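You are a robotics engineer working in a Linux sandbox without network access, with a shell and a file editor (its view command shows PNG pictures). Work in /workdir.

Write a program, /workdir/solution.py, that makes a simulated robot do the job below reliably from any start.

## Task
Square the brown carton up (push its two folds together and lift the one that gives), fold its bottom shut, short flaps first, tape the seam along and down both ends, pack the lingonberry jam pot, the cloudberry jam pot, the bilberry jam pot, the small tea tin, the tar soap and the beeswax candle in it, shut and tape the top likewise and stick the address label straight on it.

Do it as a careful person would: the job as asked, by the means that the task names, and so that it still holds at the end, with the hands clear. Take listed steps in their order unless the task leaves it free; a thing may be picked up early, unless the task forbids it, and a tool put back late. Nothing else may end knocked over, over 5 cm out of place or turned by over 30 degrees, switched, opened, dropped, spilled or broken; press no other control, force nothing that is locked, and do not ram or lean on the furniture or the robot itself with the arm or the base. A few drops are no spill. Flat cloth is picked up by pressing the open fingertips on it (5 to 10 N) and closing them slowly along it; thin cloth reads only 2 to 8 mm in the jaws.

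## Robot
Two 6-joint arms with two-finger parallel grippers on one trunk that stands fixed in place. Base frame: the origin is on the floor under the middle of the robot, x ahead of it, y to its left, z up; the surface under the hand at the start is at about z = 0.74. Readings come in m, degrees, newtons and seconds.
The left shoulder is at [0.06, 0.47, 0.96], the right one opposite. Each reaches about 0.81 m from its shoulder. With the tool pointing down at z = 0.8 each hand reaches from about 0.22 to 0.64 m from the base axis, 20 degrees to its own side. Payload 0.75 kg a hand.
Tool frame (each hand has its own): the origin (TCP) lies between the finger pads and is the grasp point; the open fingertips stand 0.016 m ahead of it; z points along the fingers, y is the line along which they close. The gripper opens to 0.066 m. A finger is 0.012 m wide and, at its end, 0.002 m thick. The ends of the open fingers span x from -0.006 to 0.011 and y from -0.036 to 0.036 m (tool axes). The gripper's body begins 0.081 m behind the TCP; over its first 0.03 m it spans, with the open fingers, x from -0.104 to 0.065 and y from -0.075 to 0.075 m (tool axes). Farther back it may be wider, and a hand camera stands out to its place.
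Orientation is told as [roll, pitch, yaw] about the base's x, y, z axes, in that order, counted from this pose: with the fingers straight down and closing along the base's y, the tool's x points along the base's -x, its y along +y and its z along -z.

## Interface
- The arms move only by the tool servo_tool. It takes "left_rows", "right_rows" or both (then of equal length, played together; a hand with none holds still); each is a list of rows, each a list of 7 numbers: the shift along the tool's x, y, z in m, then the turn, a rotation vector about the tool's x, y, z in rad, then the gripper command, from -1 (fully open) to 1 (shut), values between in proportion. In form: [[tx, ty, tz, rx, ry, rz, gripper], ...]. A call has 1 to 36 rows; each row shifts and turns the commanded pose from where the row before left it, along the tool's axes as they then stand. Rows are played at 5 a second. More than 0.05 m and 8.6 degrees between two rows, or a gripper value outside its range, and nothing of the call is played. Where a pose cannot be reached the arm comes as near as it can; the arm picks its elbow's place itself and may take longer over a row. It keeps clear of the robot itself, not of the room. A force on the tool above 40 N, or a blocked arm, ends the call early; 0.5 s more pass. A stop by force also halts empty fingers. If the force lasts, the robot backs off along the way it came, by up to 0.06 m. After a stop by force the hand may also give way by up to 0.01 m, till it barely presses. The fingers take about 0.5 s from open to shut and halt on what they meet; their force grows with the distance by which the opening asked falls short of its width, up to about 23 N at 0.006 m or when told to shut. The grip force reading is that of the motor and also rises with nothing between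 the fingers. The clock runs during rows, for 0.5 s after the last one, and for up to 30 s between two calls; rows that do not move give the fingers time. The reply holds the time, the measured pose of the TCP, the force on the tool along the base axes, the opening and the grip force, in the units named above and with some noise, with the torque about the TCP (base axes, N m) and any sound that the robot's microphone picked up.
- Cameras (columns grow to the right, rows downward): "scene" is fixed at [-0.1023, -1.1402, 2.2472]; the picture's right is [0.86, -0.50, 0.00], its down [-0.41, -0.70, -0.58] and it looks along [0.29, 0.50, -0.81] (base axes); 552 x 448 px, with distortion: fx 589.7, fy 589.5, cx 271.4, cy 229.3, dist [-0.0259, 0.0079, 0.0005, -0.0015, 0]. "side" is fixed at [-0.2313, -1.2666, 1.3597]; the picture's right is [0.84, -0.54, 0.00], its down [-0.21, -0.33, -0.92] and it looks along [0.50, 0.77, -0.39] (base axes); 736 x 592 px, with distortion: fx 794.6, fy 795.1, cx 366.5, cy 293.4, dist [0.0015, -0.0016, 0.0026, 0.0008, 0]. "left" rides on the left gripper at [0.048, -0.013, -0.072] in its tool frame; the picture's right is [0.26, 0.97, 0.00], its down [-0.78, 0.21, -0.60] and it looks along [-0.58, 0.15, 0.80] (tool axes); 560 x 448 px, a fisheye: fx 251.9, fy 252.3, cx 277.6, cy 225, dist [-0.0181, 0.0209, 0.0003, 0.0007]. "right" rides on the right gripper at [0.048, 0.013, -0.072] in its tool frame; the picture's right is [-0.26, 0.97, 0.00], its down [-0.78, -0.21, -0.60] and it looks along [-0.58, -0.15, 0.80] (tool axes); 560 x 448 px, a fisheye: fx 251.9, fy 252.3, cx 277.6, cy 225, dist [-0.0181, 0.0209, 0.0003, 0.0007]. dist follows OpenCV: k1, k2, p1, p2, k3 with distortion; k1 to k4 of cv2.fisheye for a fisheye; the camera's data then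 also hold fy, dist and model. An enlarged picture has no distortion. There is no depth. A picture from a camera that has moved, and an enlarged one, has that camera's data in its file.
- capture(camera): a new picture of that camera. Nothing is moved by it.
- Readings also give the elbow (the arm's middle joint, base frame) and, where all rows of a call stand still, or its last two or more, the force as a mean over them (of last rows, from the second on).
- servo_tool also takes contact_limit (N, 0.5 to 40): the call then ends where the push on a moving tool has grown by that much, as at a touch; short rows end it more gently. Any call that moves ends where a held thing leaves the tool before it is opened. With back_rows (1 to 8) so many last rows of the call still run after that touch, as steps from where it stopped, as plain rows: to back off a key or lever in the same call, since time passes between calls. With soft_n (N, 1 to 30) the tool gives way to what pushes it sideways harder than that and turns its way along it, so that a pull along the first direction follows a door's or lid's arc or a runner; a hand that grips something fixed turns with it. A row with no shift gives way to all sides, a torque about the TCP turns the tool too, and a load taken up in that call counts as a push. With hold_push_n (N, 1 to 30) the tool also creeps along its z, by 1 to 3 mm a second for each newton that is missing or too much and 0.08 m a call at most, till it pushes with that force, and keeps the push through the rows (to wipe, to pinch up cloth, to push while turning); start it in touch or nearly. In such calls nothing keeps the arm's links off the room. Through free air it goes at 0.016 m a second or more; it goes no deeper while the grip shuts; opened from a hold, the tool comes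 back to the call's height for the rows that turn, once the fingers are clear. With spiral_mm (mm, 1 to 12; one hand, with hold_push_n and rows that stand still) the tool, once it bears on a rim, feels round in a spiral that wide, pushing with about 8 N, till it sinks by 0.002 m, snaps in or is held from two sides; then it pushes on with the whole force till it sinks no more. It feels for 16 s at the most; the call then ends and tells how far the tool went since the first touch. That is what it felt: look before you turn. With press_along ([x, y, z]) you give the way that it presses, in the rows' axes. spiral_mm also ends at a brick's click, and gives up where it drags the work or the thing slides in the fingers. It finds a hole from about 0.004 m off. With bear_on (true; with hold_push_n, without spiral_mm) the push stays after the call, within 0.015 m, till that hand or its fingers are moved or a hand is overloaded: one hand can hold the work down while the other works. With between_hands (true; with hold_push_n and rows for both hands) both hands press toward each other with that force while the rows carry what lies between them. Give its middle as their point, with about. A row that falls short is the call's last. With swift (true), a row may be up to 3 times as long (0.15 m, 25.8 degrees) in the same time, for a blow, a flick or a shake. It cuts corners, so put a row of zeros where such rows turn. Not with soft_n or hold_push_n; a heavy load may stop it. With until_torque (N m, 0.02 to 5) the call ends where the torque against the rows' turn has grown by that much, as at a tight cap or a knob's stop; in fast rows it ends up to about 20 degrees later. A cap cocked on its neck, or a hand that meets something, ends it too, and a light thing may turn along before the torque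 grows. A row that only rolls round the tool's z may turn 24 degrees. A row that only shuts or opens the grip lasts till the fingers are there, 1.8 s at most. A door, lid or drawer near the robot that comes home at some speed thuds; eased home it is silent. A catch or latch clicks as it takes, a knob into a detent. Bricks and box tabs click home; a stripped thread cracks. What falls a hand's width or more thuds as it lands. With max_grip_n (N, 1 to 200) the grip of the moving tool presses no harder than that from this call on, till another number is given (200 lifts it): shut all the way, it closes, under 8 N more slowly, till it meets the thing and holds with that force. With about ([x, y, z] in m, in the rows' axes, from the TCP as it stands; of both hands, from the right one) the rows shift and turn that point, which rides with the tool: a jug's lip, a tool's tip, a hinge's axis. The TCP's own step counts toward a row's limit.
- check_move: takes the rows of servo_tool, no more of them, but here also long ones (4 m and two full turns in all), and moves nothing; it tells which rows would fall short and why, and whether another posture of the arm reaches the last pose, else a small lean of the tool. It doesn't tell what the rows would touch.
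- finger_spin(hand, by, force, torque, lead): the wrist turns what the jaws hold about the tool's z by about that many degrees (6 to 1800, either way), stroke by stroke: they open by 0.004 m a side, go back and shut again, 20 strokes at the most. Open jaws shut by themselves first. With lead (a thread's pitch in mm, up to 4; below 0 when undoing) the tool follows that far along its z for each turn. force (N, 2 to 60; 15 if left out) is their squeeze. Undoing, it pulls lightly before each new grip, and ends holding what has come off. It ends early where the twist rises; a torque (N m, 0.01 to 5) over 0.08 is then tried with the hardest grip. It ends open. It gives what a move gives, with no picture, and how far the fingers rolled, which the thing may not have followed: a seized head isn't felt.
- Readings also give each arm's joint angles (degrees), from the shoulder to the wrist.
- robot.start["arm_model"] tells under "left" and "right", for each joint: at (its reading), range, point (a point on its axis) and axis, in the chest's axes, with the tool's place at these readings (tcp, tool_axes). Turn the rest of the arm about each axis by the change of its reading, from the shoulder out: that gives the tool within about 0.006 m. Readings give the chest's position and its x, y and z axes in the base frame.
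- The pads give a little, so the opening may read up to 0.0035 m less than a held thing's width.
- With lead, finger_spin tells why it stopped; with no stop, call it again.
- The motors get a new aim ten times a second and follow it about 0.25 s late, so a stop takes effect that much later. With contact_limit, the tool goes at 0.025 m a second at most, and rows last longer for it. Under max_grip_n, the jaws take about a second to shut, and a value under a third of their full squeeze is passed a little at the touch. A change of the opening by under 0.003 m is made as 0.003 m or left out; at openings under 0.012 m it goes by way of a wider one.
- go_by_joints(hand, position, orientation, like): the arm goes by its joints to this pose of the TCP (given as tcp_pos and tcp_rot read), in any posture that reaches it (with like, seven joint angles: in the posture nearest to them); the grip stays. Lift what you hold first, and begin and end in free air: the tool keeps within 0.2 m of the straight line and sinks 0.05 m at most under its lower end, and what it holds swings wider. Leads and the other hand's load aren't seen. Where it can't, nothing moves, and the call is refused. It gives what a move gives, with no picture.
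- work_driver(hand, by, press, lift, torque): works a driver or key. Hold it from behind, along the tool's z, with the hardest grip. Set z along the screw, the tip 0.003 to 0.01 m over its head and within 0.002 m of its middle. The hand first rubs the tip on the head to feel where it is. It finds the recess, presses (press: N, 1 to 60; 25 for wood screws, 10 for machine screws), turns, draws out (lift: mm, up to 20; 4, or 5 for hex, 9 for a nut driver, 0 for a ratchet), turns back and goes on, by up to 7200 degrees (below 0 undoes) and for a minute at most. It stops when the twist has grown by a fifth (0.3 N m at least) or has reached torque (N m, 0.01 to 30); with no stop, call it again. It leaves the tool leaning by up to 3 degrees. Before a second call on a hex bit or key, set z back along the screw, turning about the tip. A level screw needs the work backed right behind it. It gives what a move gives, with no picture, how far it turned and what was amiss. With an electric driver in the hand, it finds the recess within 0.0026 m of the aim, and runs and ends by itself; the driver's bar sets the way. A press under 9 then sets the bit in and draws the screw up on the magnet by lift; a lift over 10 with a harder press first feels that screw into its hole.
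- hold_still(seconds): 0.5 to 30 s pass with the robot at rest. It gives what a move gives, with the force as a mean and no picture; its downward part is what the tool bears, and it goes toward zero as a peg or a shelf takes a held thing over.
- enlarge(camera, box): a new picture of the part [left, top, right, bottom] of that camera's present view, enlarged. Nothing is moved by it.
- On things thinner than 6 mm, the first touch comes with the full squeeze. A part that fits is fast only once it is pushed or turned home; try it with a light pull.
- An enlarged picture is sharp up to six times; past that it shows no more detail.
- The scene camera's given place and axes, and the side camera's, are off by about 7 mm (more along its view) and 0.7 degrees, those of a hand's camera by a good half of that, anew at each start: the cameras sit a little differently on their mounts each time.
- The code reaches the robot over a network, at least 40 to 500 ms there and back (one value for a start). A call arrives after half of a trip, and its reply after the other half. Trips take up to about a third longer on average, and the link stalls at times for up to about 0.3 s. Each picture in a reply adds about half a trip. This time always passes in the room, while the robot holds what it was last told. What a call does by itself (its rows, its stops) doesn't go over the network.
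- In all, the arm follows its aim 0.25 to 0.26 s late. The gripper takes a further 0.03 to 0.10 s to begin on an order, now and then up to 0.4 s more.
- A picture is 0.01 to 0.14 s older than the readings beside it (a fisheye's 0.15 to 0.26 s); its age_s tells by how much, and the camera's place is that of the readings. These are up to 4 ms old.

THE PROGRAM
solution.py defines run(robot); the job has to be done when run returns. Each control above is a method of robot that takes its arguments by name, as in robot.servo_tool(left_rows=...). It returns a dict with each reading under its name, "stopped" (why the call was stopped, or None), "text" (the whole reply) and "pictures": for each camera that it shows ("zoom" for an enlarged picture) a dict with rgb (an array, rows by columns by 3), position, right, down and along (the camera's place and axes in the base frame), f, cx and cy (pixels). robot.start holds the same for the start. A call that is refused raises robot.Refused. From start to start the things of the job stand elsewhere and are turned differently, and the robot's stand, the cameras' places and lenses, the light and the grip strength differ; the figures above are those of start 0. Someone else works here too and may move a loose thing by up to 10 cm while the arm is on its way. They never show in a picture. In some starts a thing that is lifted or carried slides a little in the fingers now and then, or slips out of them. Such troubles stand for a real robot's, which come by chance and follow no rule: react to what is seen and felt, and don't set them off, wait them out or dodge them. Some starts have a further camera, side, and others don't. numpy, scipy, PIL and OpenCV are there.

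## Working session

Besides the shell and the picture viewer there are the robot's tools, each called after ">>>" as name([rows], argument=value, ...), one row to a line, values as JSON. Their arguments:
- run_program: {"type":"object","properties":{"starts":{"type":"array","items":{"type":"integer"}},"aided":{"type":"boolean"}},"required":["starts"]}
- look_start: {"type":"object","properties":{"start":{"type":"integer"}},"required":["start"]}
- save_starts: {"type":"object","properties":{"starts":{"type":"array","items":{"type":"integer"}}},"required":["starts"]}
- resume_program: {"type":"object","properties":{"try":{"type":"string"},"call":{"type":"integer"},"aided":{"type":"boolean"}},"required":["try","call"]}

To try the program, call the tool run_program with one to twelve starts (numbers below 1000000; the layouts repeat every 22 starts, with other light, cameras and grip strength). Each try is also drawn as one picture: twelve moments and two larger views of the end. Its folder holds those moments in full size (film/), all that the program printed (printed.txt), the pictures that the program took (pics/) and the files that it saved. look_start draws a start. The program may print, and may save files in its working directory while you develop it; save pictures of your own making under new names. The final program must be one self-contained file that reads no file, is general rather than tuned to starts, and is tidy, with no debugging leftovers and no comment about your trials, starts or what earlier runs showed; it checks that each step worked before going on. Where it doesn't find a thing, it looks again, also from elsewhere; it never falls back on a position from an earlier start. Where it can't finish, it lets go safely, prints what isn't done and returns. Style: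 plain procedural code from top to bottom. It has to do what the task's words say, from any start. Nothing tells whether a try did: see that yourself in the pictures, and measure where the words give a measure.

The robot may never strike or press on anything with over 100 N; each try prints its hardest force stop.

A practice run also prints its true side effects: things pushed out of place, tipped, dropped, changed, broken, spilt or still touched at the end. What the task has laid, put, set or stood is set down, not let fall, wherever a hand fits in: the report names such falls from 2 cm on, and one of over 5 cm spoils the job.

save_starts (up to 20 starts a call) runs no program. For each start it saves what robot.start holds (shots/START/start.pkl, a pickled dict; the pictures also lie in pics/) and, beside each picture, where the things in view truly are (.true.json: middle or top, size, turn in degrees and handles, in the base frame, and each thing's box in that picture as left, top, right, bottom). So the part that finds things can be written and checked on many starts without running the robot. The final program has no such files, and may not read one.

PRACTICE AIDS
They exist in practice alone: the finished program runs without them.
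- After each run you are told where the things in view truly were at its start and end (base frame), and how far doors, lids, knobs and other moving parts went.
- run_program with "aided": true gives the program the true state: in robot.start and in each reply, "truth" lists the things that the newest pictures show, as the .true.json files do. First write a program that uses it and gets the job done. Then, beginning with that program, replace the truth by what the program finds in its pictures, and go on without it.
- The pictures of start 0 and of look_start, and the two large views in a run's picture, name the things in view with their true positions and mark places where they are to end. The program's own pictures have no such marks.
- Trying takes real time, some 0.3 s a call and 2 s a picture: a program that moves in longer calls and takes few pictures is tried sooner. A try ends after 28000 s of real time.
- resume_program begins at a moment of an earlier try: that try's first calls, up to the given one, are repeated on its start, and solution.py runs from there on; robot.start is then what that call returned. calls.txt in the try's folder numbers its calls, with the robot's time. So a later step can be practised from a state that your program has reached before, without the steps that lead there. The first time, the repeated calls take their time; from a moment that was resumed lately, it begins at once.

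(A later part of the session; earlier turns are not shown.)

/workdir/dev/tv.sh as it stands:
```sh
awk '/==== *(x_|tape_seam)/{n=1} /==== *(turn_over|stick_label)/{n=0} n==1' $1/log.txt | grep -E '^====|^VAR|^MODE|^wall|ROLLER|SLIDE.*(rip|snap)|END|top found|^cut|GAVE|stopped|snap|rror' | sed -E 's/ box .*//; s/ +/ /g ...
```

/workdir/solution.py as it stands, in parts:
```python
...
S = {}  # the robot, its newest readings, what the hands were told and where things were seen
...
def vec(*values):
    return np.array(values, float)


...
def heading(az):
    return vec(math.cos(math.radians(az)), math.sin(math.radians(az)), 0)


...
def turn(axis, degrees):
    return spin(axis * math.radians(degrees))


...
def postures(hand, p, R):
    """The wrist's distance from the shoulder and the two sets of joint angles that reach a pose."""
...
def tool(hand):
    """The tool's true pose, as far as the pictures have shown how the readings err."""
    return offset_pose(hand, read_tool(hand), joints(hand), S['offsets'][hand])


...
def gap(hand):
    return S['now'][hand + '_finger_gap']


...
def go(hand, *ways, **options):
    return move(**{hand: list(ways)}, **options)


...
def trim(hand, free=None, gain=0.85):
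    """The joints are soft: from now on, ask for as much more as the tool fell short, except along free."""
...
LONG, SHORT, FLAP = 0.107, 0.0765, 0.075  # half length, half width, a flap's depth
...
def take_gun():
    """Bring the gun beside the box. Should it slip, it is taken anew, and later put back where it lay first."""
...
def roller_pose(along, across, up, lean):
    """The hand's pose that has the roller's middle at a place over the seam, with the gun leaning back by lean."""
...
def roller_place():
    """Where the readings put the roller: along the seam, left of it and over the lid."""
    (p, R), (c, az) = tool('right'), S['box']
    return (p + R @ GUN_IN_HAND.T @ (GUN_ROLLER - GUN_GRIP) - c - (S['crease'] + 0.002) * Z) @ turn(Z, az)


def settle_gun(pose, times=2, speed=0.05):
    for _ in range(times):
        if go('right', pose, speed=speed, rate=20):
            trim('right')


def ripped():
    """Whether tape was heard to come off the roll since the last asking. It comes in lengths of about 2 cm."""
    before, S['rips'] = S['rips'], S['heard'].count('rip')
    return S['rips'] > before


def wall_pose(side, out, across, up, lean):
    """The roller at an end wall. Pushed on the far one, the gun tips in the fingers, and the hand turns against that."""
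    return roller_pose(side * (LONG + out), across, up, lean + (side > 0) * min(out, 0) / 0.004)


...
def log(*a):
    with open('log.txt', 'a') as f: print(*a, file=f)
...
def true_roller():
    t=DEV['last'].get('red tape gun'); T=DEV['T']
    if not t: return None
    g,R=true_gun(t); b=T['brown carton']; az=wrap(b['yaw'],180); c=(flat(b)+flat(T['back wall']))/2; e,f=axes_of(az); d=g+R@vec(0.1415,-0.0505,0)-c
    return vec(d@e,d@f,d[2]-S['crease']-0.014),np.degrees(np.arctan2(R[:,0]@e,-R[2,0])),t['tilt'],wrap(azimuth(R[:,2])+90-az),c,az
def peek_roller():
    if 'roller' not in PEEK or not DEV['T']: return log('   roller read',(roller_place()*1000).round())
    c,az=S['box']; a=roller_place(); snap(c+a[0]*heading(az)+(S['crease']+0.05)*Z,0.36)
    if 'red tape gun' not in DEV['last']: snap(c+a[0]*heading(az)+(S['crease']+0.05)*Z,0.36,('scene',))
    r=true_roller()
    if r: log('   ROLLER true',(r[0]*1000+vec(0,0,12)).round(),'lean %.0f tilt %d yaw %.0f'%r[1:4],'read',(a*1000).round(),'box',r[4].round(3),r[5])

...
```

```bash
cd /workdir; for s in 114 129 119 121; do echo "## $s"; bash dev/tv.sh runs/121_start$s | cut -c1-1500; done; awk '/==== *tape_seam/{n++} n==1' runs/121_start129/log.txt | grep -E 'press_on_wall' | head -22 | cut -c1-150
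```

```text
## 114
==== tape_seam 286 t623 11:07:01| T [144 -13 -51] 8 93 2 [143 9 -52]| T [121 -12 -46] 9 94 -0 [110 5 -47]|wall 1 True 8 0| T [120 -12 -40] 9 94 -0 [101 5 -38]| T [121 -10 -19] 8 94 1 [97 5 -17]|wall at -0.01037060762339359 0.005449829955527108| T [86 1 12] 11 95 -0 [84 16 13]| top found 0 [84 14 13]| T [88 -2 12] 11 95 0 [84 14 13]| T [-118 -12 3] 8 93 2 [-119 5 5]| T [-140 2 -15] 60 85 4 [-143 19 -18]| T [-121 2 -23] 58 85 4 [-121 20 -22]|wall -1 True 61 0| T [-123 -5 -45] 55 85 3 [-115 16 -37]|[372] !! ['snap']|cut snap|
## 129
==== tape_seam 276 t548 11:05:08| T [158 -21 -50] 11 92 9 [143 7 -53]| T [121 -30 -56] 7 91 13 [81 8 -52]| T [122 -66 -58] 6 90 13 [72 -27 -52]| T [160 -64 -56] 10 89 11 [142 -25 -56]|wall 1 False 8 0| T [157 15 -56] 9 93 6 [147 39 -55]| T [124 4 -60] 6 91 12 [86 39 -54]| T [123 -39 -63] 5 90 12 [76 3 -52]| T [160 -36 -61] 9 90 8 [143 3 -57]|wall 1 False 8 0.032| T [157 28 -58] 10 90 9 [141 68 -54]| T [124 12 -64] 3 90 7 [82 68 -54]| T [121 -24 -64] 3 90 2 [75 30 -51]| T [173 -27 -67] 10 90 2 [152 29 -60]|wall 1 False 8 0.06| T [165 -44 -53] 10 90 4 [145 12 -46]| T [121 -51 -61] 7 88 9 [64 12 -45]| T [120 -80 -63] 5 88 8 [56 -27 -43]| T [170 -81 -57] 11 87 8 [139 -28 -46]|wall 1 False 8 0.004| T [173 -5 -53] 11 88 5 [144 46 -42]| T [122 -12 -65] 3 88 11 [75 44 -46]| T [121 -50 -65] 3 87 7 [65 7 -44]| T [179 -51 -70] 10 86 5 [149 6 -56]|wall 1 False 8 0.036| T [173 -45 -45] 11 86 7 [143 13 -33]| T [121 -51 -55] 5 86 11 [65 12 -34]| T [117 -95 -57] 3 84 9 [57 -25 -33]| T [168 -63 -52] 9 92 7 [144 -23 -32]|wall 1 False 8 0.004| T [167 21 -48] 10 92 6 [143 60 -29]| T [123 12 -60] 3 91 8 [76 57 -33]| T [267 -4 -27] 23 90 -169 [69 20 -31]| T [175 -29 -71] 9 89 8 [145 20 -48]|wall 1 False 8 0.05|GAVE UP the tape does not take on an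 end wall
==== end 504 t842 11:14:40|
## 119
==== tape_seam 235 t451 11:03:13| T [144 -28 -52] 8 89 1 [145 8 -53]| T [122 -38 -60] 7 85 8 [67 8 -53]| T [123 -63 -61] 4 84 11 [55 -29 -52]| T [155 -44 -66] 8 90 5 [138 -30 -61]|wall 1 False 8 0| T [154 25 -58] 9 90 5 [144 39 -53]| T [125 4 -65] 6 85 10 [70 39 -54]| T [123 -35 -65] 4 84 10 [62 3 -53]| T [156 -6 -71] 8 92 4 [141 3 -63]|wall 1 False 8 0.032| T [153 58 -62] 9 92 6 [142 69 -53]| T [123 34 -69] 3 92 -3 [71 67 -53]| T [120 -13 -69] 1 91 1 [69 28 -52]| T [171 3 -72] 8 96 -3 [144 27 -61]|wall 1 False 8 0.06| T [170 -12 -58] 10 96 -1 [143 12 -47]| T [121 -10 -63] 4 96 -1 [69 12 -45]| T [121 -50 -66] 1 94 5 [58 -26 -45]| T [184 -50 -58] 13 94 4 [141 -26 -45]|wall 1 False 8 0.004| T [187 19 -57] 14 94 4 [143 42 -45]| T [123 19 -57] 7 94 5 [82 43 -42]| T [122 19 -57] 6 94 5 [82 43 -42]| T [186 20 -59] 12 94 4 [145 44 -45]|wall 1 False 8 0.036| T [185 -10 -48] 13 94 4 [143 13 -34]| T [120 -10 -44] 7 95 2 [82 10 -30]| T [120 -10 -44] 7 95 2 [82 10 -30]| T [182 -15 -36] 13 94 5 [142 9 -23]|wall 1 False 8 0.004| T [184 34 -46] 13 94 4 [142 57 -33]| T [123 37 -46] 6 95 2 [84 57 -31]| T [123 37 -46] 6 95 2 [84 57 -31]| T [186 34 -45] 12 94 4 [146 58 -32]|wall 1 False 8 0.05|GAVE UP the tape does not take on an end wall
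==== end 432 t697 11:10:48|
## 121
==== tape_seam 257 t483 11:02:50| T [140 8 -54] 7 99 2 [140 7 -55]| T [124 -10 -62] 5 95 8 [73 6 -54]| T [124 -46 -64] 2 94 8 [62 -32 -53]| T [166 -43 -66] 9 94 7 [143 -32 -63]|wall 1 False 8 0| T [165 28 -55] 10 94 8 [145 40 -52]| T [122 3 -62] 3 95 -1 [68 40 -52]| T [122 -32 -64] 2 95 -4 [65 1 -52]| T [175 -39 -59] 11 95 -1 [144 3 -53]|wall 1 False 8 0.032| T [181 27 -59] 12 95 -2 [143 69 -54]| T [122 33 -53] 6 96 -4 [87 67 -47]| T [122 33 -53] 6 96 -4 [87 67 -47]| T [182 25 -56] 11 95 -1 [147 67 -50]|wall 1 False 8 0.06| T [173 -28 -50] 11 95 -3 [144 13 -44]| T [121 -21 -58] 4 96 -1 [64 11 -45]| T [122 -52 -60] 2 95 1 [56 -27 -45]| T [176 -56 -54] 11 95 3 [138 -27 -45]|wall 1 False 8 0.004| T [183 15 -50] 12 95 3 [143 45 -42]| T [121 18 -50] 6 96 2 [84 42 -41]| T [121 18 -50] 6 96 2 [84 42 -41]| T [183 12 -53] 11 95 3 [145 41 -46]|wall 1 False 8 0.036| T [180 -18 -44] 11 95 3 [143 12 -35]| T [121 -15 -38] 7 96 3 [85 10 -28]| T [121 -15 -38] 7 96 3 [85 10 -28]| T [176 -15 -29] 11 96 0 [141 12 -21]|wall 1 False 8 0.004| T [182 30 -39] 12 95 3 [144 58 -32]| T [123 31 -38] 5 96 4 [86 58 -29]| T [123 31 -38] 5 96 4 [86 58 -29]| T [181 31 -41] 10 96 0 [145 59 -33]|wall 1 False 8 0.05|GAVE UP the tape does not take on an end wall
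==== end 440 t705 11:09:51|
[292] t585 press_on_wall:2047 r p [ 0.51  -0.151  1.046] e [  4   0 -17] [0 2 0] b [ 2  2 11] F [15  6 -3] gap 20 j [ 22  18  83  50  56 -88]
[293] t586 press_on_wall:2047 r p [ 0.507 -0.15   1.056] e [ 5  1 -8] [0 1 0] b [ 2  2 22] F [15  6 -4] gap 20 j [ 23  17  83  50  56 -87]
[294] t587 press_on_wall:2047 r p [ 0.501 -0.151  1.062] e [ 5  0 -1] [0 0 0] b [ 1  1 26] F [15  6 -3] gap 20 j [ 23  16  84  50  56 -87]
[295] t588 press_on_wall:2047 r p [ 0.496 -0.15   1.064] e [4 0 0] [0 0 0] b [ 1  0 27] F [15  6 -2] gap 20 j [ 23  14  85  50  55 -87]
[296] t590 press_on_wall:2047 r p [ 0.493 -0.15   1.064] e [ 6 -1  0] [0 0 0] b [ 1  0 27] F [14  5 -4] gap 20 j [ 23  14  86  50  55 -87]
[297] t591 press_on_wall:2047 r p [ 0.487 -0.15   1.064] e [ 4 -1  0] [0 0 0] b [ 1  0 27] F [15  6 -4] gap 20 j [ 24  13  87  50  55 -87]
[298] t592 press_on_wall:2047 r p [ 0.485 -0.151  1.064] e [ 3 -2  0] [0 0 0] b [ 1  1 27] F [ 4  3 -8] gap 20 j [ 24  13  87  50  56 -86]
[299] t593 press_on_wall:2047 r p [ 0.486 -0.152  1.065] e [ 4 -3  2] [ 0 -2  0] b [ 2  1 27] F [-3 -1 -8] gap 20 j [ 23  13  87  50  56 -86]
[300] t594 press_on_wall:2047 r p [ 0.486 -0.153  1.072] e [ 5 -4 10] [ 0 -3  1] b [ 2  3 25] F [-8 -3 -8] gap 20 j [ 23  13  86  50  58 -86]
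[301] t595 press_on_wall:2047 r p [ 0.488 -0.154  1.068] e [ 7 -5  6] [ 0 -3  0] b [ 2  5 19] F [-6 -4 -7] gap 21 j [ 23  14  85  50  58 -85]
[302] t596 press_on_wall:2047 r p [ 0.491 -0.154  1.066] e [11 -5  4] [ 0 -2  1] b [ 2  8 16] F [-5 -5 -6] gap 21 j [ 22  15  84  50  60 -84]
[303] t598 press_on_wall:2047 r p [ 0.493 -0.155  1.062] e [14 -6  2] [ 0 -2  0] b [ 2 10 13] F [-4 -3 -6] gap 21 j [ 22  16  83  50  60 -84]
[304] t599 press_on_wall:2047 r p [ 0.495 -0.154  1.061] e [16 -6  1] [ 0 -2  0] b [ 3 13 12] F [-3 -4 -6] gap 22 j [ 22  17  82  51  62 -82]
[305] t600 press_on_wall:2047 r p [ 0.494 -0.152  1.059] e [17 -4  0] [ 0 -1  0] b [ 3 15 12] F [-4 -4 -6] gap 23 j [ 22  18  81  51  63 -81]
[306] t601 press_on_wall:2047 r p [ 0.494 -0.151  1.059] e [17 -2  1] [ 0 -1  0] b [ 3 16 12] F [-3 -4 -6] gap 24 j [ 22  18  80  51  64 -80]
[308] t602 press_on_wall:2057 r p [ 0.496 -0.155  1.057] e [20  0 -1] [0 0 0] b [ 3 16 12] F [12  2 -1] gap 24 j [ 21  18  80  52  64 -80]
[309] t604 press_on_wall:2057 r p [ 0.496 -0.161  1.053] e [21  1 -5] [ 0  1 -1] b [ 3 16 12] F [17  3 -4] gap 24 j [ 20  18  81  52  65 -80]
[310] t605 press_on_wall:2057 r p [ 0.494 -0.167  1.052] e [20  2 -6] [0 2 0] b [ 3 16 16] F [14  2 -7] gap 25 j [ 20  18  82  52  66 -80]
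[311] t606 press_on_wall:2057 r p [ 0.494 -0.173  1.053] e [20  3 -5] [0 2 0] b [ 3 16 19] F [17  3 -7] gap 25 j [ 19  18  82  52  67 -80]
[312] t608 press_on_wall:2057 r p [ 0.493 -0.18   1.057] e [20  4 -1] [0 3 0] b [ 3 16 22] F [20  5 -4] gap 25 j [ 18  17  82  52  68 -80]
[313] t609 press_on_wall:2057 r p [ 0.492 -0.186  1.057] e [20  4 -1] [ 0  2 -1] b [ 3 16 20] F [22  5 -5] gap 25 j [ 17  17  83  52  68 -80]
[315] t611 press_on_wall:2065 r p [ 0.517 -0.186  1.061] e [-2  2 -3] [0 1 0] b [ 2  2 11] F [-10  -4  -6] gap 20 j [ 18  17  83  51  61 -90]
```

```bash
cd /workdir; cat >> dev/exp.py <<'EOF'
def x_far3():
    e=heading(S['box'][1]); take_gun(); S.update(heard='',rips=0,cant=0)
    lean = next(a for a in range(8, 60) if postures('right', *wall_pose(1, 0.02, 0, -0.02, a))[0] < 0.563)
    go('right', roller_pose(LONG + 0.02, -0.04, 0.07, lean+8))
    settle_gun(roller_pose(LONG + 0.036, 0.008, 0.04, lean+6), times=1, speed=0.1)
    def pose(out,left,up,comp,skew):
        p0=roller_pose(LONG+out,left,up,lean)[0]; p,R=roller_pose(LONG+out,left,up,lean+comp*min(out,0)/0.004); p[2]=p0[2]
        return p,turn(Z,skew)@R
    settle_gun(pose(0.036,0.008,-0.045,0,0)); err=vec(0,0,0)
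    def measure():
        peek_roller(); r=true_roller(); return (r[0]+vec(0,0,.012)-roller_place()) if r and abs(r[3])<40 else err
    err=measure()
    for comp,z,skew in ((1,-.048,0),(1,-.01,0),(0,-.048,0),(0,-.01,0),(1,-.048,-9),(0,-.01,-9),(.5,-.056,0),(.5,-.03,0)):
        left,up=0.003-err[1],z-err[2]
        settle_gun(pose(0.036,left,up,0,skew)); ripped(); got=None; lags=[]
        for out in np.arange(0.024,-0.06,-0.005):
            ok=go('right',pose(out,left,up,comp,skew),speed=0.03)
            lags.append((tool('right')[0]-S['aim']['right'][0])@e)
            if ripped(): got=True; break
            if not ok or lags[-1]>min(lags)+0.019: break
            trim('right', free=e, gain=0.6)
        log('VAR',comp,round(z*1000),skew,got,'out',round(out*1000),'lag',round((lags[-1]-min(lags))*1000) if ok else 'R','gap',round(gap('right')*1000,1)); err=measure()
        S['bias']['right']*=0.5; go('right',pose(0.036,left,up,0,skew),speed=0.05)
EOF
PEEK=roller python3 dev/mk.py 'survey;clear_work_area;square_up;stand_up;shut_flaps;x_far3'; python3 -m py_compile solution.py; awk '/==== *shut_top/{n++} n==1' runs/121_start114/log.txt | grep -v '^\[[0-9]*\] t' | cut -c1-150 | head -40;  grep -E '====|ERR find_box' runs/121_start114/log.txt | cut -c1-150 | head -30
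```

```text
====  shut_top 574 t1218 11:20:49
   box [ 0.355 -0.264  8.48  90.585  3.151 -0.192  0.071  6.858] 0.93
  ERR find_box -6,-1,-0.5 tilt 90 f-0/1 n7/1 l0/-1 r3/1 at [ 0.355 -0.264] 8 cpu 6
   box [ 0.348 -0.122 -6.538 90.908  5.952  0.92   0.383  6.157] 0.93
  ERR find_box -5,+0,-0.5 tilt 90 f1/1 n6/1 l0/-1 r6/4 at [ 0.348 -0.122] -7 cpu 6
[606] !! ['stopped in row 20 (right hand): the force on the tool passed its limit at 47 N (the readings are from after the stop); the commanded pose i
   box [ 0.289 -0.122 -6.585 90.251  7.841  1.724 -3.305 17.96 ] 0.88
  ERR find_box -0,-0,+0.4 tilt 90 f2/1 n18/1 l-3/-1 r8/4 at [ 0.289 -0.122] -7 cpu 6
[613] !! ['stopped in row 14 (right hand): the force on the tool passed its limit at 49 N (the readings are from after the stop); the commanded pose i
[614] !! ['stopped in row 6 (right hand): the force on the tool passed its limit at 57 N (the readings are from after the stop); the commanded pose is
   box [ 0.32  -0.103 -8.537 90.72   7.314 -0.079 -1.55   6.438] 0.96
  ERR find_box -3,+0,-0.5 tilt 90 f-0/1 n6/1 l-2/-1 r7/4 at [ 0.32  -0.103] -9 cpu 6
[620] !! ['stopped in row 20 (right hand): the force on the tool passed its limit at 49 N (the readings are from after the stop); the commanded pose i
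[621] !! ['stopped in row 10 (right hand): the force on the tool passed its limit at 46 N (the readings are from after the stop); the commanded pose i
   box [ 0.289 -0.107 -9.696 93.118  7.589  1.708 -2.058  5.128] 0.89
  ERR find_box -1,+0,-0.7 tilt 90 f2/1 n5/1 l-2/-1 r8/4 at [ 0.289 -0.107] -10 cpu 6
[627] !! ['stopped in row 15 (right hand): the force on the tool passed its limit at 50 N (the readings are from after the stop); the commanded pose i
[628] !! ['stopped in row 6 (right hand): the force on the tool passed its limit at 57 N (the readings are from after the stop); the commanded pose is
   box [  0.32   -0.091 -11.907  92.91    6.745   0.408  -1.577   5.482] 0.95
  ERR find_box -2,+1,-0.9 tilt 90 f0/1 n5/1 l-2/-1 r7/4 at [ 0.32  -0.091] -12 cpu 6
[637] !! ['stopped in row 6 (right hand): the force on the tool passed its limit at 52 N (the readings are from after the stop); the commanded pose is
   box [  0.319  -0.095 -13.1    91.801   7.51   -0.001  13.013   5.018] 0.89
  ERR find_box -4,-1,-0.1 tilt 90 f-0/1 n5/-1 l13/13 r8/4 at [ 0.319 -0.095] -13 cpu 6
   box [  0.315  -0.091 -13.304  92.276   5.693  -2.693   1.397   7.055] 0.86
  ERR find_box -8,+3,-0.3 tilt 90 f-3/1 n7/-1 l1/1 r6/4 at [ 0.315 -0.091] -13 cpu 6
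   box [ 0.335 -0.109 -3.916 93.029  5.418 -0.658  2.409  6.126] 0.9
  ERR find_box -8,+2,+0.1 tilt 90 f-1/1 n6/-1 l2/1 r5/4 at [ 0.335 -0.109] -4 cpu 7
[668] !! ['stopped in row 20 (right hand): the force on the tool passed its limit at 46 N (the readings are from after the stop); the commanded pose i
   box [ 0.291 -0.113 -4.168 94.325  6.633  6.423 -1.392 11.926] 0.9
  ERR find_box +6,+1,+0.8 tilt 90 f6/1 n12/-1 l-1/1 r7/4 at [ 0.291 -0.113] -4 cpu 6
[675] !! ['stopped in row 13 (right hand): the force on the tool passed its limit at 47 N (the readings are from after the stop); the commanded pose i
[676] !! ['stopped in row 6 (right hand): the force on the tool passed its limit at 54 N (the readings are from after the stop); the commanded pose is
   box [ 0.319 -0.092 -5.59  93.342  7.139  0.025 -1.12   4.627] 0.96
  ERR find_box -0,+1,-0.6 tilt 90 f0/1 n5/0 l-1/1 r7/4 at [ 0.319 -0.092] -6 cpu 6
[682] !! ['stopped in row 19 (right hand): the force on the tool passed its limit at 40 N (the readings are from after the stop); the commanded pose i
[683] !! ['stopped in row 9 (right hand): the force on the tool passed its limit at 43 N (the readings are from after the stop); the commanded pose is
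   box [ 0.287 -0.098 -6.962 92.068  7.569  2.374 -1.4    3.711] 0.85
  ERR find_box -0,-0,+0.0 tilt 90 f2/1 n4/0 l-1/1 r8/4 at [ 0.287 -0.098] -7 cpu 6
[689] !! ['stopped in row 15 (right hand): the force on the tool passed its limit at 51 N (the readings are from after the stop); the commanded pose i
[690] !! ['stopped in row 5 (right hand): the force on the tool passed its limit at 48 N (the readings are from after the stop); the commanded pose is
====  survey 0 t0 10:51:51
====  clear_work_area 29 t37 10:54:44
====  square_up 96 t201 10:57:32
====  stand_up 184 t362 11:00:41
  ERR find_box -2,+1,-0.5 tilt 90 f0/0 n4/-0 l-6/-6 r1/-1 at [ 0.376 -0.107] -5 cpu 7
====  shut_flaps 198 t396 11:01:36
  ERR find_box -1,+1,-0.6 tilt 90 f55/54 n5/-0 l-7/-7 r2/-1 at [ 0.343 -0.107] -7 cpu 5
  ERR find_box +2,+1,+0.0 tilt 90 f55/52 n61/56 l-7/-7 r1/-1 at [ 0.336 -0.107] -6 cpu 5
  ERR find_box +0,-1,+0.2 tilt 90 f92/88 n61/76 l21/22 r2/-1 at [ 0.333 -0.115] -6 cpu 6
  ERR find_box +1,-1,+0.2 tilt 90 f85/81 n66/73 l12/12 r2/-1 at [ 0.328 -0.151] -8 cpu 6
  ERR find_box +0,+1,-0.1 tilt 90 f85/81 n65/73 l13/12 r-0/-1 at [ 0.328 -0.149] -8 cpu 7
  ERR find_box +2,+1,-0.6 tilt 90 f79/77 n66/73 l12/10 r0/-1 at [ 0.369 -0.114] -6 cpu 5
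  ERR find_box +0,-2,+0.5 tilt 91 f90/86 n76/84 l32/32 r1/-1 at [ 0.368 -0.127] -6 cpu 5
  ERR find_box -1,-2,+0.2 tilt 90 f92/87 n75/86 l44/43 r2/-1 at [ 0.362 -0.145] -11 cpu 6
  ERR find_box +1,+1,-0.3 tilt 90 f83/90 n95/90 l89/90 r91/90 at [ 0.363 -0.147] -11 cpu 3
====  tape_seam 286 t623 11:07:01
  ERR find_box +2,+0,-0.5 tilt 90 f83/90 n82/90 l90/90 r90/90 at [ 0.364 -0.144] -11 cpu 2
====  turn_over 390 t811 11:12:32
  ERR find_box -3,+1,-0.5 tilt 90 f2/1 n6/1 l1/-0 r8/6 at [ 0.355 -0.168] -8 cpu 6
====  pack 419 t876 11:14:02
  ERR find_box -4,+1,+0.1 tilt 90 f2/1 n6/1 l1/-0 r6/5 at [ 0.368 -0.243] -1 cpu 6
  ERR find_box -2,+0,+0.1 tilt 90 f1/1 n7/1 l-3/-0 r7/5 at [ 0.371 -0.244] -1 cpu 6
  ERR find_box -2,+1,-0.1 tilt 90 f1/1 n6/1 l-2/-0 r7/5 at [ 0.37  -0.243] -1 cpu 6
  ERR find_box -3,+1,-0.2 tilt 90 f0/1 n7/1 l-2/-0 r7/5 at [ 0.37  -0.243] -1 cpu 6
  ERR find_box -2,+0,+0.0 tilt 90 f1/1 n6/1 l-2/-0 r7/5 at [ 0.371 -0.244] -1 cpu 6
  ERR find_box -4,+1,-0.2 tilt 90 f1/1 n7/1 l-2/-0 r7/4 at [ 0.369 -0.243] -1 cpu 6
  ERR find_box -2,+0,+0.0 tilt 90 f1/1 n6/1 l-3/-0 r7/4 at [ 0.371 -0.244] -1 cpu 6
====  shut_top 574 t1218 11:20:49
  ERR find_box -6,-1,-0.5 tilt 90 f-0/1 n7/1 l0/-1 r3/1 at [ 0.355 -0.264] 8 cpu 6
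  ERR find_box -5,+0,-0.5 tilt 90 f1/1 n6/1 l0/-1 r6/4 at [ 0.348 -0.122] -7 cpu 6
```

>>> run_program(starts=[110,121,129,119,106], aided=true)

```text
start 110: the program ran to its end; ended at 872 s after 496 calls; force stops 1, the hardest at 40 N; side effects: parcel back bottom is still touched; parcel gun is still touched; parcel front bottom is still touched; picture: runs/122_start110/film.png
truly, at the start (base frame, m): brown carton middle [0.508, -0.404, 0.742], turned -84.0 degrees; lingonberry jam pot middle [0.489, -0.037, 0.771], turned 61.0 degrees; brown carton inside top [0.466, -0.408, 0.818], turned -84.0 degrees; cloudberry jam pot middle [0.441, 0.077, 0.771], turned 95.0 degrees; bilberry jam pot middle [0.554, -0.177, 0.771], turned 4.0 degrees; small tea tin middle [0.429, -0.203, 0.774], turned 118.0 degrees; tar soap middle [0.326, 0.108, 0.753], turned 143.0 degrees; beeswax candle middle [0.387, -0.046, 0.769], turned 60.0 degrees; address label middle [0.599, -0.046, 0.815], turned -94.0 degrees; brown carton left bottom flap middle [0.423, -0.383, 0.748], turned to 0.0 degrees (shut 90.0, open 0.0); brown carton front bottom flap middle [0.422, -0.413, 0.742], turned to 0.0 degrees (shut 90.0, open 0.0); brown carton left wall middle [0.505, -0.374, 0.748], turned to 2.0 degrees (shut 90.0, open 0.0); brown carton back bottom flap middle [0.437, -0.562, 0.751], turned to 0.0 degrees (shut 90.0, open 0.0); brown carton right bottom flap middle [0.444, -0.592, 0.744], turned to -0.0 degrees (shut 90.0, open 0.0); brown carton back wall middle [0.523, -0.553, 0.751], turned to 178.0 degrees (shut 90.0, open 0.0); brown carton left top flap middle [0.587, -0.366, 0.748], turned to 0.0 degrees (shut 90.0, open 0.0)
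truly, at the end (base frame, m): brown carton middle [0.31, -0.039, 0.864], turned -173.0 degrees; lingonberry jam pot middle [0.351, -0.923, 0.771], turned 46.0 degrees; brown carton inside top [0.319, -0.115, 0.906], turned -173.0 degrees; cloudberry jam pot middle [0.531, 0.107, 0.771], turned 111.0 degrees; bilberry jam pot middle [0.319, -0.71, 0.771], turned 19.0 degrees; small tea tin middle [0.308, -0.847, 0.774], turned 148.0 degrees; tar soap middle [0.462, -0.887, 0.753], turned 35.0 degrees; beeswax candle middle [0.299, -0.622, 0.769], turned 73.0 degrees; address label middle [0.599, -0.046, 0.815], turned -94.0 degrees; brown carton right bottom flap middle [0.247, -0.125, 0.908], turned to 90.0 degrees (shut 90.0, open 0.0); brown carton back bottom flap middle [0.317, -0.155, 0.912], turned to 90.3 degrees (shut 90.0, open 0.0); brown carton front bottom flap middle [0.314, -0.077, 0.912], turned to 89.8 degrees (shut 90.0, open 0.0); brown carton right wall middle [0.209, -0.128, 0.864], turned to 87.4 degrees (shut 90.0, open 0.0); red tape gun middle [0.508, -0.114, 1.03], turned 28.0 degrees; brown carton back wall middle [0.321, -0.192, 0.864], turned to 92.6 degrees (shut 90.0, open 0.0); brown carton left bottom flap middle [0.383, -0.106, 0.908], turned to 90.0 degrees (shut 90.0, open 0.0)
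truly, parts that move: brown carton left bottom flap turns from 90 (shut) to 0 (open) degrees: 0 at the start, 0 to 107.8 on the way, 90 at the end; brown carton front bottom flap turns from 90 (shut) to 0 (open) degrees: 0 at the start, -2.2 to 90.3 on the way, 89.8 at the end; brown carton left wall turns from 90 (shut) to 0 (open) degrees: 2 at the start, 2 to 134.5 on the way, 87.4 at the end; brown carton back bottom flap turns from 90 (shut) to 0 (open) degrees: 0 at the start, -4.7 to 90.3 on the way, 90.3 at the end; brown carton right bottom flap turns from 90 (shut) to 0 (open) degrees: -0 at the start, -0 to 110.9 on the way, 90 at the end; brown carton back wall turns from 90 (shut) to 0 (open) degrees: 178 at the start, 45.5 to 178 on the way, 92.6 at the end; brown carton left top flap turns from 90 (shut) to 0 (open) degrees: 0 at the start, 0 to 0.1 on the way, 0.1 at the end; brown carton back top flap turns from 90 (shut) to 0 (open) degrees: 0 at the start, -4 to 0.5 on the way, -1.3 at the end

start 121: the program ran to its end; ended at 659 s after 399 calls; force stops 2, the hardest at 40 N; side effects: parcel back bottom is still touched; parcel gun is still touched; parcel front bottom is still touched; picture: runs/122_start121/film.png
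truly, at the start (base frame, m): brown carton middle [0.463, -0.125, 0.742], turned -96.0 degrees; lingonberry jam pot middle [0.582, 0.04, 0.771], turned -177.0 degrees; brown carton inside top [0.422, -0.121, 0.818], turned -96.0 degrees; cloudberry jam pot middle [0.36, 0.078, 0.771], turned 178.0 degrees; bilberry jam pot middle [0.352, 0.171, 0.771], turned 70.0 degrees; small tea tin middle [0.45, 0.185, 0.774], turned -1.0 degrees; tar soap middle [0.494, 0.282, 0.753], turned -86.0 degrees; beeswax candle middle [0.452, 0.042, 0.769], turned -46.0 degrees; address label middle [0.626, 0.159, 0.815], turned -93.0 degrees; brown carton left bottom flap middle [0.384, -0.087, 0.748], turned to 0.0 degrees (shut 90.0, open 0.0); brown carton front bottom flap middle [0.377, -0.117, 0.742], turned to 0.0 degrees (shut 90.0, open 0.0); brown carton back bottom flap middle [0.363, -0.266, 0.751], turned to 0.0 degrees (shut 90.0, open 0.0); brown carton left wall middle [0.466, -0.095, 0.748], turned to 2.0 degrees (shut 90.0, open 0.0); brown carton right bottom flap middle [0.364, -0.296, 0.744], turned to -0.0 degrees (shut 90.0, open 0.0); brown carton back wall middle [0.449, -0.274, 0.751], turned to 178.0 degrees (shut 90.0, open 0.0); brown carton right wall middle [0.446, -0.305, 0.744], turned to 2.0 degrees (shut 90.0, open 0.0)
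truly, at the end (base frame, m): brown carton middle [0.327, -0.041, 0.865], turned 178.0 degrees; lingonberry jam pot middle [0.582, 0.04, 0.771], turned -177.0 degrees; brown carton inside top [0.322, -0.118, 0.907], turned 178.0 degrees; cloudberry jam pot middle [0.358, -0.601, 0.771], turned -166.0 degrees; bilberry jam pot middle [0.597, 0.298, 0.771], turned 99.0 degrees; small tea tin middle [0.395, 0.338, 0.774], turned -1.0 degrees; tar soap middle [0.494, 0.282, 0.753], turned -86.0 degrees; beeswax candle middle [0.46, -0.623, 0.769], turned -31.0 degrees; address label middle [0.626, 0.159, 0.815], turned -93.0 degrees; brown carton right bottom flap middle [0.25, -0.116, 0.908], turned to 90.0 degrees (shut 90.0, open 0.0); brown carton back bottom flap middle [0.314, -0.156, 0.913], turned to 90.3 degrees (shut 90.0, open 0.0); brown carton right wall middle [0.213, -0.113, 0.863], turned to 87.4 degrees (shut 90.0, open 0.0); brown carton front bottom flap middle [0.324, -0.079, 0.914], turned to 89.6 degrees (shut 90.0, open 0.0); red tape gun middle [0.494, -0.121, 1.024], turned 25.0 degrees; brown carton back wall middle [0.314, -0.194, 0.865], turned to 92.6 degrees (shut 90.0, open 0.0); brown carton left bottom flap middle [0.388, -0.119, 0.911], turned to 90.0 degrees (shut 90.0, open 0.0)
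truly, parts that move: brown carton left bottom flap turns from 90 (shut) to 0 (open) degrees: 0 at the start, 0 to 103.6 on the way, 90 at the end; brown carton front bottom flap turns from 90 (shut) to 0 (open) degrees: 0 at the start, -2.6 to 90.3 on the way, 89.6 at the end; brown carton back bottom flap turns from 90 (shut) to 0 (open) degrees: 0 at the start, -6.4 to 90.3 on the way, 90.3 at the end; brown carton left wall turns from 90 (shut) to 0 (open) degrees: 2 at the start, 2 to 97.9 on the way, 87.4 at the end; brown carton right bottom flap turns from 90 (shut) to 0 (open) degrees: -0 at the start, -0.1 to 108.4 on the way, 90 at the end; brown carton back wall turns from 90 (shut) to 0 (open) degrees: 178 at the start, 46.3 to 178 on the way, 92.6 at the end; brown carton right wall turns from 90 (shut) to 0 (open) degrees: 2 at the start, 2 to 133.7 on the way, 87.4 at the end; brown carton right top flap turns from 90 (shut) to 0 (open) degrees: -0 at the start, -0.1 to -0 on the way, 0 at the end

start 129: the program ran to its end; ended at 723 s after 405 calls; force stops 0; side effects: parcel back bottom is still touched; parcel gun is still touched; parcel front bottom is still touched; picture: runs/122_start129/film.png
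truly, at the start (base frame, m): brown carton middle [0.529, -0.319, 0.742], turned -105.0 degrees; lingonberry jam pot middle [0.477, -0.13, 0.771], turned -88.0 degrees; brown carton inside top [0.489, -0.308, 0.818], turned -105.0 degrees; cloudberry jam pot middle [0.302, 0.094, 0.771], turned -23.0 degrees; bilberry jam pot middle [0.36, -0.067, 0.771], turned -125.0 degrees; small tea tin middle [0.446, 0.027, 0.774], turned 123.0 degrees; tar soap middle [0.271, -0.003, 0.753], turned 175.0 degrees; beeswax candle middle [0.581, 0.095, 0.769], turned 163.0 degrees; address label middle [0.573, -0.021, 0.815], turned -95.0 degrees; brown carton left bottom flap middle [0.458, -0.268, 0.748], turned to 0.0 degrees (shut 90.0, open 0.0); label feeder middle [0.599, -0.023, 0.777], turned -95.0 degrees; brown carton front bottom flap middle [0.446, -0.296, 0.742], turned to 0.0 degrees (shut 90.0, open 0.0); brown carton back bottom flap middle [0.407, -0.441, 0.751], turned to 0.0 degrees (shut 90.0, open 0.0); brown carton left wall middle [0.537, -0.29, 0.748], turned to 2.0 degrees (shut 90.0, open 0.0); brown carton right bottom flap middle [0.403, -0.471, 0.744], turned to -0.0 degrees (shut 90.0, open 0.0); brown carton back wall middle [0.49, -0.464, 0.751], turned to 178.0 degrees (shut 90.0, open 0.0)
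truly, at the end (base frame, m): brown carton middle [0.321, -0.044, 0.864], turned 180.0 degrees; lingonberry jam pot middle [0.526, 0.186, 0.771], turned -104.0 degrees; brown carton inside top [0.321, -0.121, 0.906], turned 180.0 degrees; cloudberry jam pot middle [0.303, -0.62, 0.771], turned -8.0 degrees; bilberry jam pot middle [0.396, -0.909, 0.771], turned -140.0 degrees; small tea tin middle [0.459, -0.829, 0.774], turned 138.0 degrees; tar soap middle [0.301, -0.853, 0.753], turned -150.0 degrees; beeswax candle middle [0.581, 0.095, 0.769], turned 163.0 degrees; address label middle [0.573, -0.021, 0.815], turned -95.0 degrees; brown carton right bottom flap middle [0.249, -0.122, 0.908], turned to 90.0 degrees (shut 90.0, open 0.0); brown carton back bottom flap middle [0.314, -0.16, 0.912], turned to 90.3 degrees (shut 90.0, open 0.0); brown carton right wall middle [0.211, -0.12, 0.864], turned to 87.5 degrees (shut 90.0, open 0.0); brown carton front bottom flap middle [0.321, -0.082, 0.912], turned to 89.9 degrees (shut 90.0, open 0.0); red tape gun middle [0.501, -0.133, 1.024], turned 36.0 degrees; brown carton back wall middle [0.314, -0.198, 0.864], turned to 92.5 degrees (shut 90.0, open 0.0); brown carton left bottom flap middle [0.386, -0.12, 0.908], turned to 90.0 degrees (shut 90.0, open 0.0)
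truly, parts that move: brown carton left bottom flap turns from 90 (shut) to 0 (open) degrees: 0 at the start, 0 to 105.7 on the way, 90 at the end; brown carton front bottom flap turns from 90 (shut) to 0 (open) degrees: 0 at the start, -1.1 to 90.3 on the way, 89.9 at the end; brown carton back bottom flap turns from 90 (shut) to 0 (open) degrees: 0 at the start, -7.1 to 90.3 on the way, 90.3 at the end; brown carton left wall turns from 90 (shut) to 0 (open) degrees: 2 at the start, 2 to 135 on the way, 87.4 at the end; brown carton right bottom flap turns from 90 (shut) to 0 (open) degrees: -0 at the start, -0 to 108.6 on the way, 90 at the end; brown carton back wall turns from 90 (shut) to 0 (open) degrees: 178 at the start, 45 to 178 on the way, 92.5 at the end; brown carton back top flap turns from 90 (shut) to 0 (open) degrees: 0 at the start, -6.1 to 0.5 on the way, -1 at the end; brown carton right wall turns from 90 (shut) to 0 (open) degrees: 2 at the start, 2 to 90.3 on the way, 87.5 at the end

start 119: the program ran to its end; ended at 617 s after 362 calls; force stops 0; side effects: parcel back bottom is still touched; parcel gun is still touched; parcel front bottom is still touched; picture: runs/122_start119/film.png
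truly, at the start (base frame, m): brown carton middle [0.448, -0.206, 0.742], turned -69.0 degrees; lingonberry jam pot middle [0.614, -0.046, 0.771], turned -141.0 degrees; brown carton inside top [0.409, -0.222, 0.818], turned -69.0 degrees; cloudberry jam pot middle [0.404, 0.085, 0.771], turned 140.0 degrees; bilberry jam pot middle [0.515, 0.242, 0.771], turned -14.0 degrees; small tea tin middle [0.416, 0.276, 0.774], turned -126.0 degrees; tar soap middle [0.399, -0.024, 0.753], turned -167.0 degrees; beeswax candle middle [0.315, 0.12, 0.769], turned 53.0 degrees; address label middle [0.643, 0.073, 0.815], turned -79.0 degrees; brown carton left bottom flap middle [0.36, -0.208, 0.748], turned to 0.0 degrees (shut 90.0, open 0.0); brown carton front bottom flap middle [0.367, -0.238, 0.742], turned to 0.0 degrees (shut 90.0, open 0.0); brown carton left wall middle [0.437, -0.178, 0.748], turned to 2.0 degrees (shut 90.0, open 0.0); brown carton back bottom flap middle [0.422, -0.377, 0.751], turned to 0.0 degrees (shut 90.0, open 0.0); brown carton left top flap middle [0.514, -0.148, 0.748], turned to 0.0 degrees (shut 90.0, open 0.0); brown carton back wall middle [0.502, -0.346, 0.751], turned to 178.0 degrees (shut 90.0, open 0.0); brown carton front top flap middle [0.528, -0.175, 0.742], turned to 0.0 degrees (shut 90.0, open 0.0)
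truly, at the end (base frame, m): brown carton middle [0.322, -0.04, 0.865], turned -180.0 degrees; lingonberry jam pot middle [0.638, -0.51, 0.771], turned 99.0 degrees; brown carton inside top [0.322, -0.117, 0.907], turned -180.0 degrees; cloudberry jam pot middle [0.451, -0.691, 0.771], turned 155.0 degrees; bilberry jam pot middle [0.515, 0.242, 0.771], turned -14.0 degrees; small tea tin middle [0.416, 0.276, 0.774], turned -126.0 degrees; tar soap middle [0.559, -0.723, 0.753], turned -112.0 degrees; beeswax candle middle [0.352, -0.663, 0.769], turned 53.0 degrees; address label middle [0.643, 0.073, 0.815], turned -79.0 degrees; brown carton right bottom flap middle [0.25, -0.118, 0.908], turned to 90.0 degrees (shut 90.0, open 0.0); brown carton back bottom flap middle [0.316, -0.155, 0.913], turned to 90.3 degrees (shut 90.0, open 0.0); brown carton right wall middle [0.212, -0.117, 0.863], turned to 87.4 degrees (shut 90.0, open 0.0); brown carton front bottom flap middle [0.322, -0.078, 0.913], turned to 89.9 degrees (shut 90.0, open 0.0); red tape gun middle [0.493, -0.105, 1.025], turned 12.0 degrees; brown carton back wall middle [0.316, -0.193, 0.865], turned to 92.6 degrees (shut 90.0, open 0.0); brown carton left bottom flap middle [0.387, -0.115, 0.91], turned to 90.0 degrees (shut 90.0, open 0.0)
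truly, parts that move: brown carton left bottom flap turns from 90 (shut) to 0 (open) degrees: 0 at the start, 0 to 108.3 on the way, 90 at the end; brown carton front bottom flap turns from 90 (shut) to 0 (open) degrees: 0 at the start, 0 to 90.3 on the way, 89.9 at the end; brown carton left wall turns from 90 (shut) to 0 (open) degrees: 2 at the start, 2 to 101 on the way, 87.4 at the end; brown carton back bottom flap turns from 90 (shut) to 0 (open) degrees: 0 at the start, -7.4 to 90.3 on the way, 90.3 at the end; brown carton left top flap turns from 90 (shut) to 0 (open) degrees: 0 at the start, 0 to 0 on the way, -0 at the end; brown carton back wall turns from 90 (shut) to 0 (open) degrees: 178 at the start, 45 to 178 on the way, 92.6 at the end; brown carton front top flap turns from 90 (shut) to 0 (open) degrees: 0 at the start, 0 to 1.1 on the way, 0.9 at the end; brown carton right bottom flap turns from 90 (shut) to 0 (open) degrees: -0 at the start, -0 to 113.2 on the way, 90 at the end

start 106: the program ran to its end; ended at 767 s after 436 calls; force stops 0; side effects: parcel back bottom is still touched; parcel gun is still touched; parcel front bottom is still touched; picture: runs/122_start106/film.png
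truly, at the start (base frame, m): lingonberry jam pot middle [0.42, 0.288, 0.771], turned 4.0 degrees; brown carton inside top [0.458, -0.125, 0.818], turned -90.0 degrees; cloudberry jam pot middle [0.563, 0.017, 0.771], turned -25.0 degrees; bilberry jam pot middle [0.456, 0.163, 0.771], turned 16.0 degrees; small tea tin middle [0.453, 0.034, 0.774], turned 106.0 degrees; tar soap middle [0.547, 0.107, 0.753], turned 64.0 degrees; beeswax candle middle [0.331, 0.109, 0.769], turned 136.0 degrees; address label middle [0.655, 0.13, 0.815], turned -90.0 degrees; brown carton left bottom flap middle [0.418, -0.095, 0.748], turned to 0.0 degrees (shut 90.0, open 0.0); brown carton front bottom flap middle [0.414, -0.125, 0.742], turned to 0.0 degrees (shut 90.0, open 0.0); brown carton back bottom flap middle [0.414, -0.275, 0.751], turned to 0.0 degrees (shut 90.0, open 0.0); brown carton left wall middle [0.5, -0.095, 0.748], turned to 2.0 degrees (shut 90.0, open 0.0); brown carton right bottom flap middle [0.417, -0.305, 0.744], turned to -0.0 degrees (shut 90.0, open 0.0); brown carton back wall middle [0.5, -0.275, 0.751], turned to 178.0 degrees (shut 90.0, open 0.0); brown carton right wall middle [0.5, -0.305, 0.744], turned to 2.0 degrees (shut 90.0, open 0.0); label feeder middle [0.681, 0.13, 0.777], turned -90.0 degrees
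truly, at the end (base frame, m): brown carton middle [0.36, -0.01, 0.865], turned -175.0 degrees; lingonberry jam pot middle [0.42, 0.288, 0.771], turned 4.0 degrees; brown carton inside top [0.365, -0.087, 0.907], turned -175.0 degrees; cloudberry jam pot middle [0.535, -0.721, 0.771], turned -40.0 degrees; bilberry jam pot middle [0.525, 0.247, 0.771], turned 31.0 degrees; small tea tin middle [0.605, -0.651, 0.774], turned 106.0 degrees; tar soap middle [0.493, 0.354, 0.753], turned 37.0 degrees; beeswax candle middle [0.457, -0.661, 0.769], turned 136.0 degrees; address label middle [0.655, 0.13, 0.815], turned -90.0 degrees; brown carton right bottom flap middle [0.294, -0.094, 0.908], turned to 90.0 degrees (shut 90.0, open 0.0); brown carton back bottom flap middle [0.362, -0.126, 0.913], turned to 90.3 degrees (shut 90.0, open 0.0); brown carton right wall middle [0.257, -0.096, 0.863], turned to 87.4 degrees (shut 90.0, open 0.0); brown carton front bottom flap middle [0.362, -0.048, 0.914], turned to 89.4 degrees (shut 90.0, open 0.0); brown carton back wall middle [0.366, -0.164, 0.865], turned to 92.6 degrees (shut 90.0, open 0.0); red tape gun middle [0.548, -0.096, 1.027], turned 47.0 degrees; brown carton left bottom flap middle [0.43, -0.08, 0.911], turned to 90.0 degrees (shut 90.0, open 0.0)
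truly, parts that move: brown carton left bottom flap turns from 90 (shut) to 0 (open) degrees: 0 at the start, 0 to 104.5 on the way, 90 at the end; brown carton front bottom flap turns from 90 (shut) to 0 (open) degrees: 0 at the start, 0 to 90.3 on the way, 89.4 at the end; brown carton back bottom flap turns from 90 (shut) to 0 (open) degrees: 0 at the start, -7.3 to 90.3 on the way, 90.3 at the end; brown carton left wall turns from 90 (shut) to 0 (open) degrees: 2 at the start, 2 to 101 on the way, 87.4 at the end; brown carton right bottom flap turns from 90 (shut) to 0 (open) degrees: -0 at the start, -0.1 to 110.2 on the way, 90 at the end; brown carton back wall turns from 90 (shut) to 0 (open) degrees: 178 at the start, 45 to 178 on the way, 92.6 at the end; brown carton right wall turns from 90 (shut) to 0 (open) degrees: 2 at the start, 2 to 135 on the way, 87.4 at the end; brown carton right top flap turns from 90 (shut) to 0 (open) degrees: -0 at the start, -0 to -0 on the way, 0 at the end
```

```bash
cd /workdir; for d in runs/122_*; do echo "## $d"; bash dev/tv.sh $d | sed 's/|VAR/\nVAR/g' | sed "s/|\[[0-9]*\] !! \['snap'\]/ S/"; done
```

```text
## runs/122_start106
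==== x_far3 270 t540 11:53:01| T [141 13 -47] 8 101 1 [142 6 -50]
VAR 1 -48 0 None out -56 lag 11 gap 25.1| T [123 -19 -50] 5 97 7 [67 -5 -42]
VAR 1 -10 0 True out -16 lag 1 gap 22.0| T [118 5 6] 8 99 -0 [103 16 9] S
VAR 0 -48 0 None out -56 lag 17 gap 23.6| T [123 -7 -47] 18 95 3 [73 13 -44]
VAR 0 -10 0 True out -36 lag 12 gap 22.4| T [120 3 -14] 14 96 1 [87 22 -7] S
VAR 1 -48 -9 None out -56 lag 11 gap 24.7| T [122 -3 -51] 6 95 -2 [69 29 -34]
VAR 0 -10 -9 True out -46 lag 13 gap 22.4| T [118 15 -3] 16 97 -4 [82 33 8] S
VAR 0.5 -56 0 None out -56 lag 16 gap 22.8| T [121 4 -53] 10 99 -0 [76 20 -38]
VAR 0.5 -30 0 True out -41 lag 10 gap 22.0| T [121 -3 -26] 11 99 0 [82 17 -10]
==== end 436 t766 12:00:18|
## runs/122_start110
==== x_far3 332 t654 11:55:45| T [148 7 -41] 8 99 -0 [144 9 -45]
VAR 1 -48 0 None out -56 lag 9 gap 25.5| T [122 -23 -52] 6 92 12 [66 4 -45]
VAR 1 -10 0 True out -21 lag 2 gap 22.1| T [119 4 2] 10 94 7 [96 28 6] S
VAR 0 -48 0 True out -46 lag 9 gap 22.5| T [120 -11 -47] 16 95 -3 [77 29 -45] S
VAR 0 -10 0 True out -46 lag 12 gap 22.3| T [119 3 -12] 15 96 -4 [77 40 -8] S
VAR 1 -48 -9 True out -36 lag 7 gap 22.3| T [122 1 -47] 9 97 -13 [86 42 -39] S
VAR 0 -10 -9 True out -46 lag 11 gap 22.1| T [121 1 -6] 16 96 -13 [84 42 -1] S
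VAR 0.5 -56 0 None out -56 lag 11 gap 23.5| T [121 2 -55] 12 96 -3 [69 42 -46]
VAR 0.5 -30 0 True out -46 lag 8 gap 22.1| T [119 -3 -28] 11 95 0 [79 39 -19] S
==== end 496 t872 12:02:38|
## runs/122_start119
==== x_far3 235 t455 11:51:42| T [147 -24 -45] 8 90 0 [144 9 -45]
VAR 1 -48 0 True out -16 lag 6 gap 21.6| T [120 3 -43] 7 90 0 [109 33 -41]
VAR 1 -10 0 True out -16 lag 4 gap 21.6| T [118 0 -4] 7 90 0 [106 29 -2] S
VAR 0 -48 0 True out -16 lag 12 gap 21.6| T [122 -2 -47] 11 90 -0 [112 27 -45]
VAR 0 -10 0 True out -21 lag 11 gap 21.6| T [119 1 -8] 10 90 -0 [108 29 -7] S
VAR 1 -48 -9 True out -11 lag 4 gap 21.6| T [122 -2 -41] 9 90 -7 [115 28 -38]
VAR 0 -10 -9 True out -16 lag 11 gap 21.6| T [120 1 -8] 11 90 -8 [114 29 -7] S
VAR 0.5 -56 0 None out -56 lag 17 gap 24.6| T [123 -5 -57] 12 87 4 [74 33 -52]
VAR 0.5 -30 0 True out -16 lag 9 gap 21.6| T [120 11 -30] 9 91 3 [111 37 -25]
==== end 362 t617 11:57:08|
## runs/122_start121
==== x_far3 249 t476 11:51:50| T [145 -15 -43] 8 93 1 [143 9 -46]
VAR 1 -48 0 None out -56 lag 11 gap 24.3| T [123 -9 -49] 5 89 5 [70 27 -44]
VAR 1 -10 0 True out -21 lag 4 gap 21.9| T [120 14 -4] 8 93 1 [97 37 -1] S
VAR 0 -48 0 None out -56 lag 20 gap 23.7| T [121 -5 -44] 17 90 4 [77 26 -43]
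VAR 0 -10 0 True out -26 lag 13 gap 21.8| T [119 0 -14] 12 91 3 [101 29 -9] S
VAR 1 -48 -9 True out -16 lag 4 gap 22.1| T [122 7 -43] 10 93 -8 [106 34 -36] S
VAR 0 -10 -9 True out -26 lag 11 gap 21.8| T [122 8 -10] 13 94 -7 [103 29 -4] S
VAR 0.5 -56 0 None out -56 lag 18 gap 23.4| T [121 -4 -54] 11 91 4 [79 25 -44]
VAR 0.5 -30 0 True out -31 lag 10 gap 22.4| T [121 2 -29] 11 92 4 [90 29 -19]
==== end 399 t659 11:57:47|
## runs/122_start129
==== x_far3 268 t538 11:53:24|[274] !! ['stopped in row 9 (right hand): the held thing lef| T [148 8 -43] 8 99 3 [144 8 -45]
VAR 1 -48 0 True out -11 lag 6 gap 21.8| T [122 -2 -44] 9 99 3 [112 -2 -46] S
VAR 1 -10 0 True out -11 lag 6 gap 21.8| T [122 -2 -6] 9 99 3 [112 -1 -7] S
VAR 0 -48 0 True out -16 lag 12 gap 21.8| T [121 -2 -48] 12 98 3 [110 1 -48]
VAR 0 -10 0 True out -16 lag 12 gap 21.6| T [121 -2 -10] 11 98 1 [111 1 -10] S
VAR 1 -48 -9 True out -16 lag 6 gap 21.8| T [122 3 -42] 11 99 -7 [109 5 -41] S
VAR 0 -10 -9 True out -21 lag 10 gap 21.8| T [121 0 -9] 14 99 -5 [109 1 -8] S
VAR 0.5 -56 0 None out -56 lag 19 gap 23.8| T [122 -23 -55] 12 95 3 [75 4 -49]
VAR 0.5 -30 0 True out -36 lag 10 gap 22.3| T [121 3 -28] 11 96 -2 [86 27 -21] S
==== end 405 t722 11:59:36|
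```

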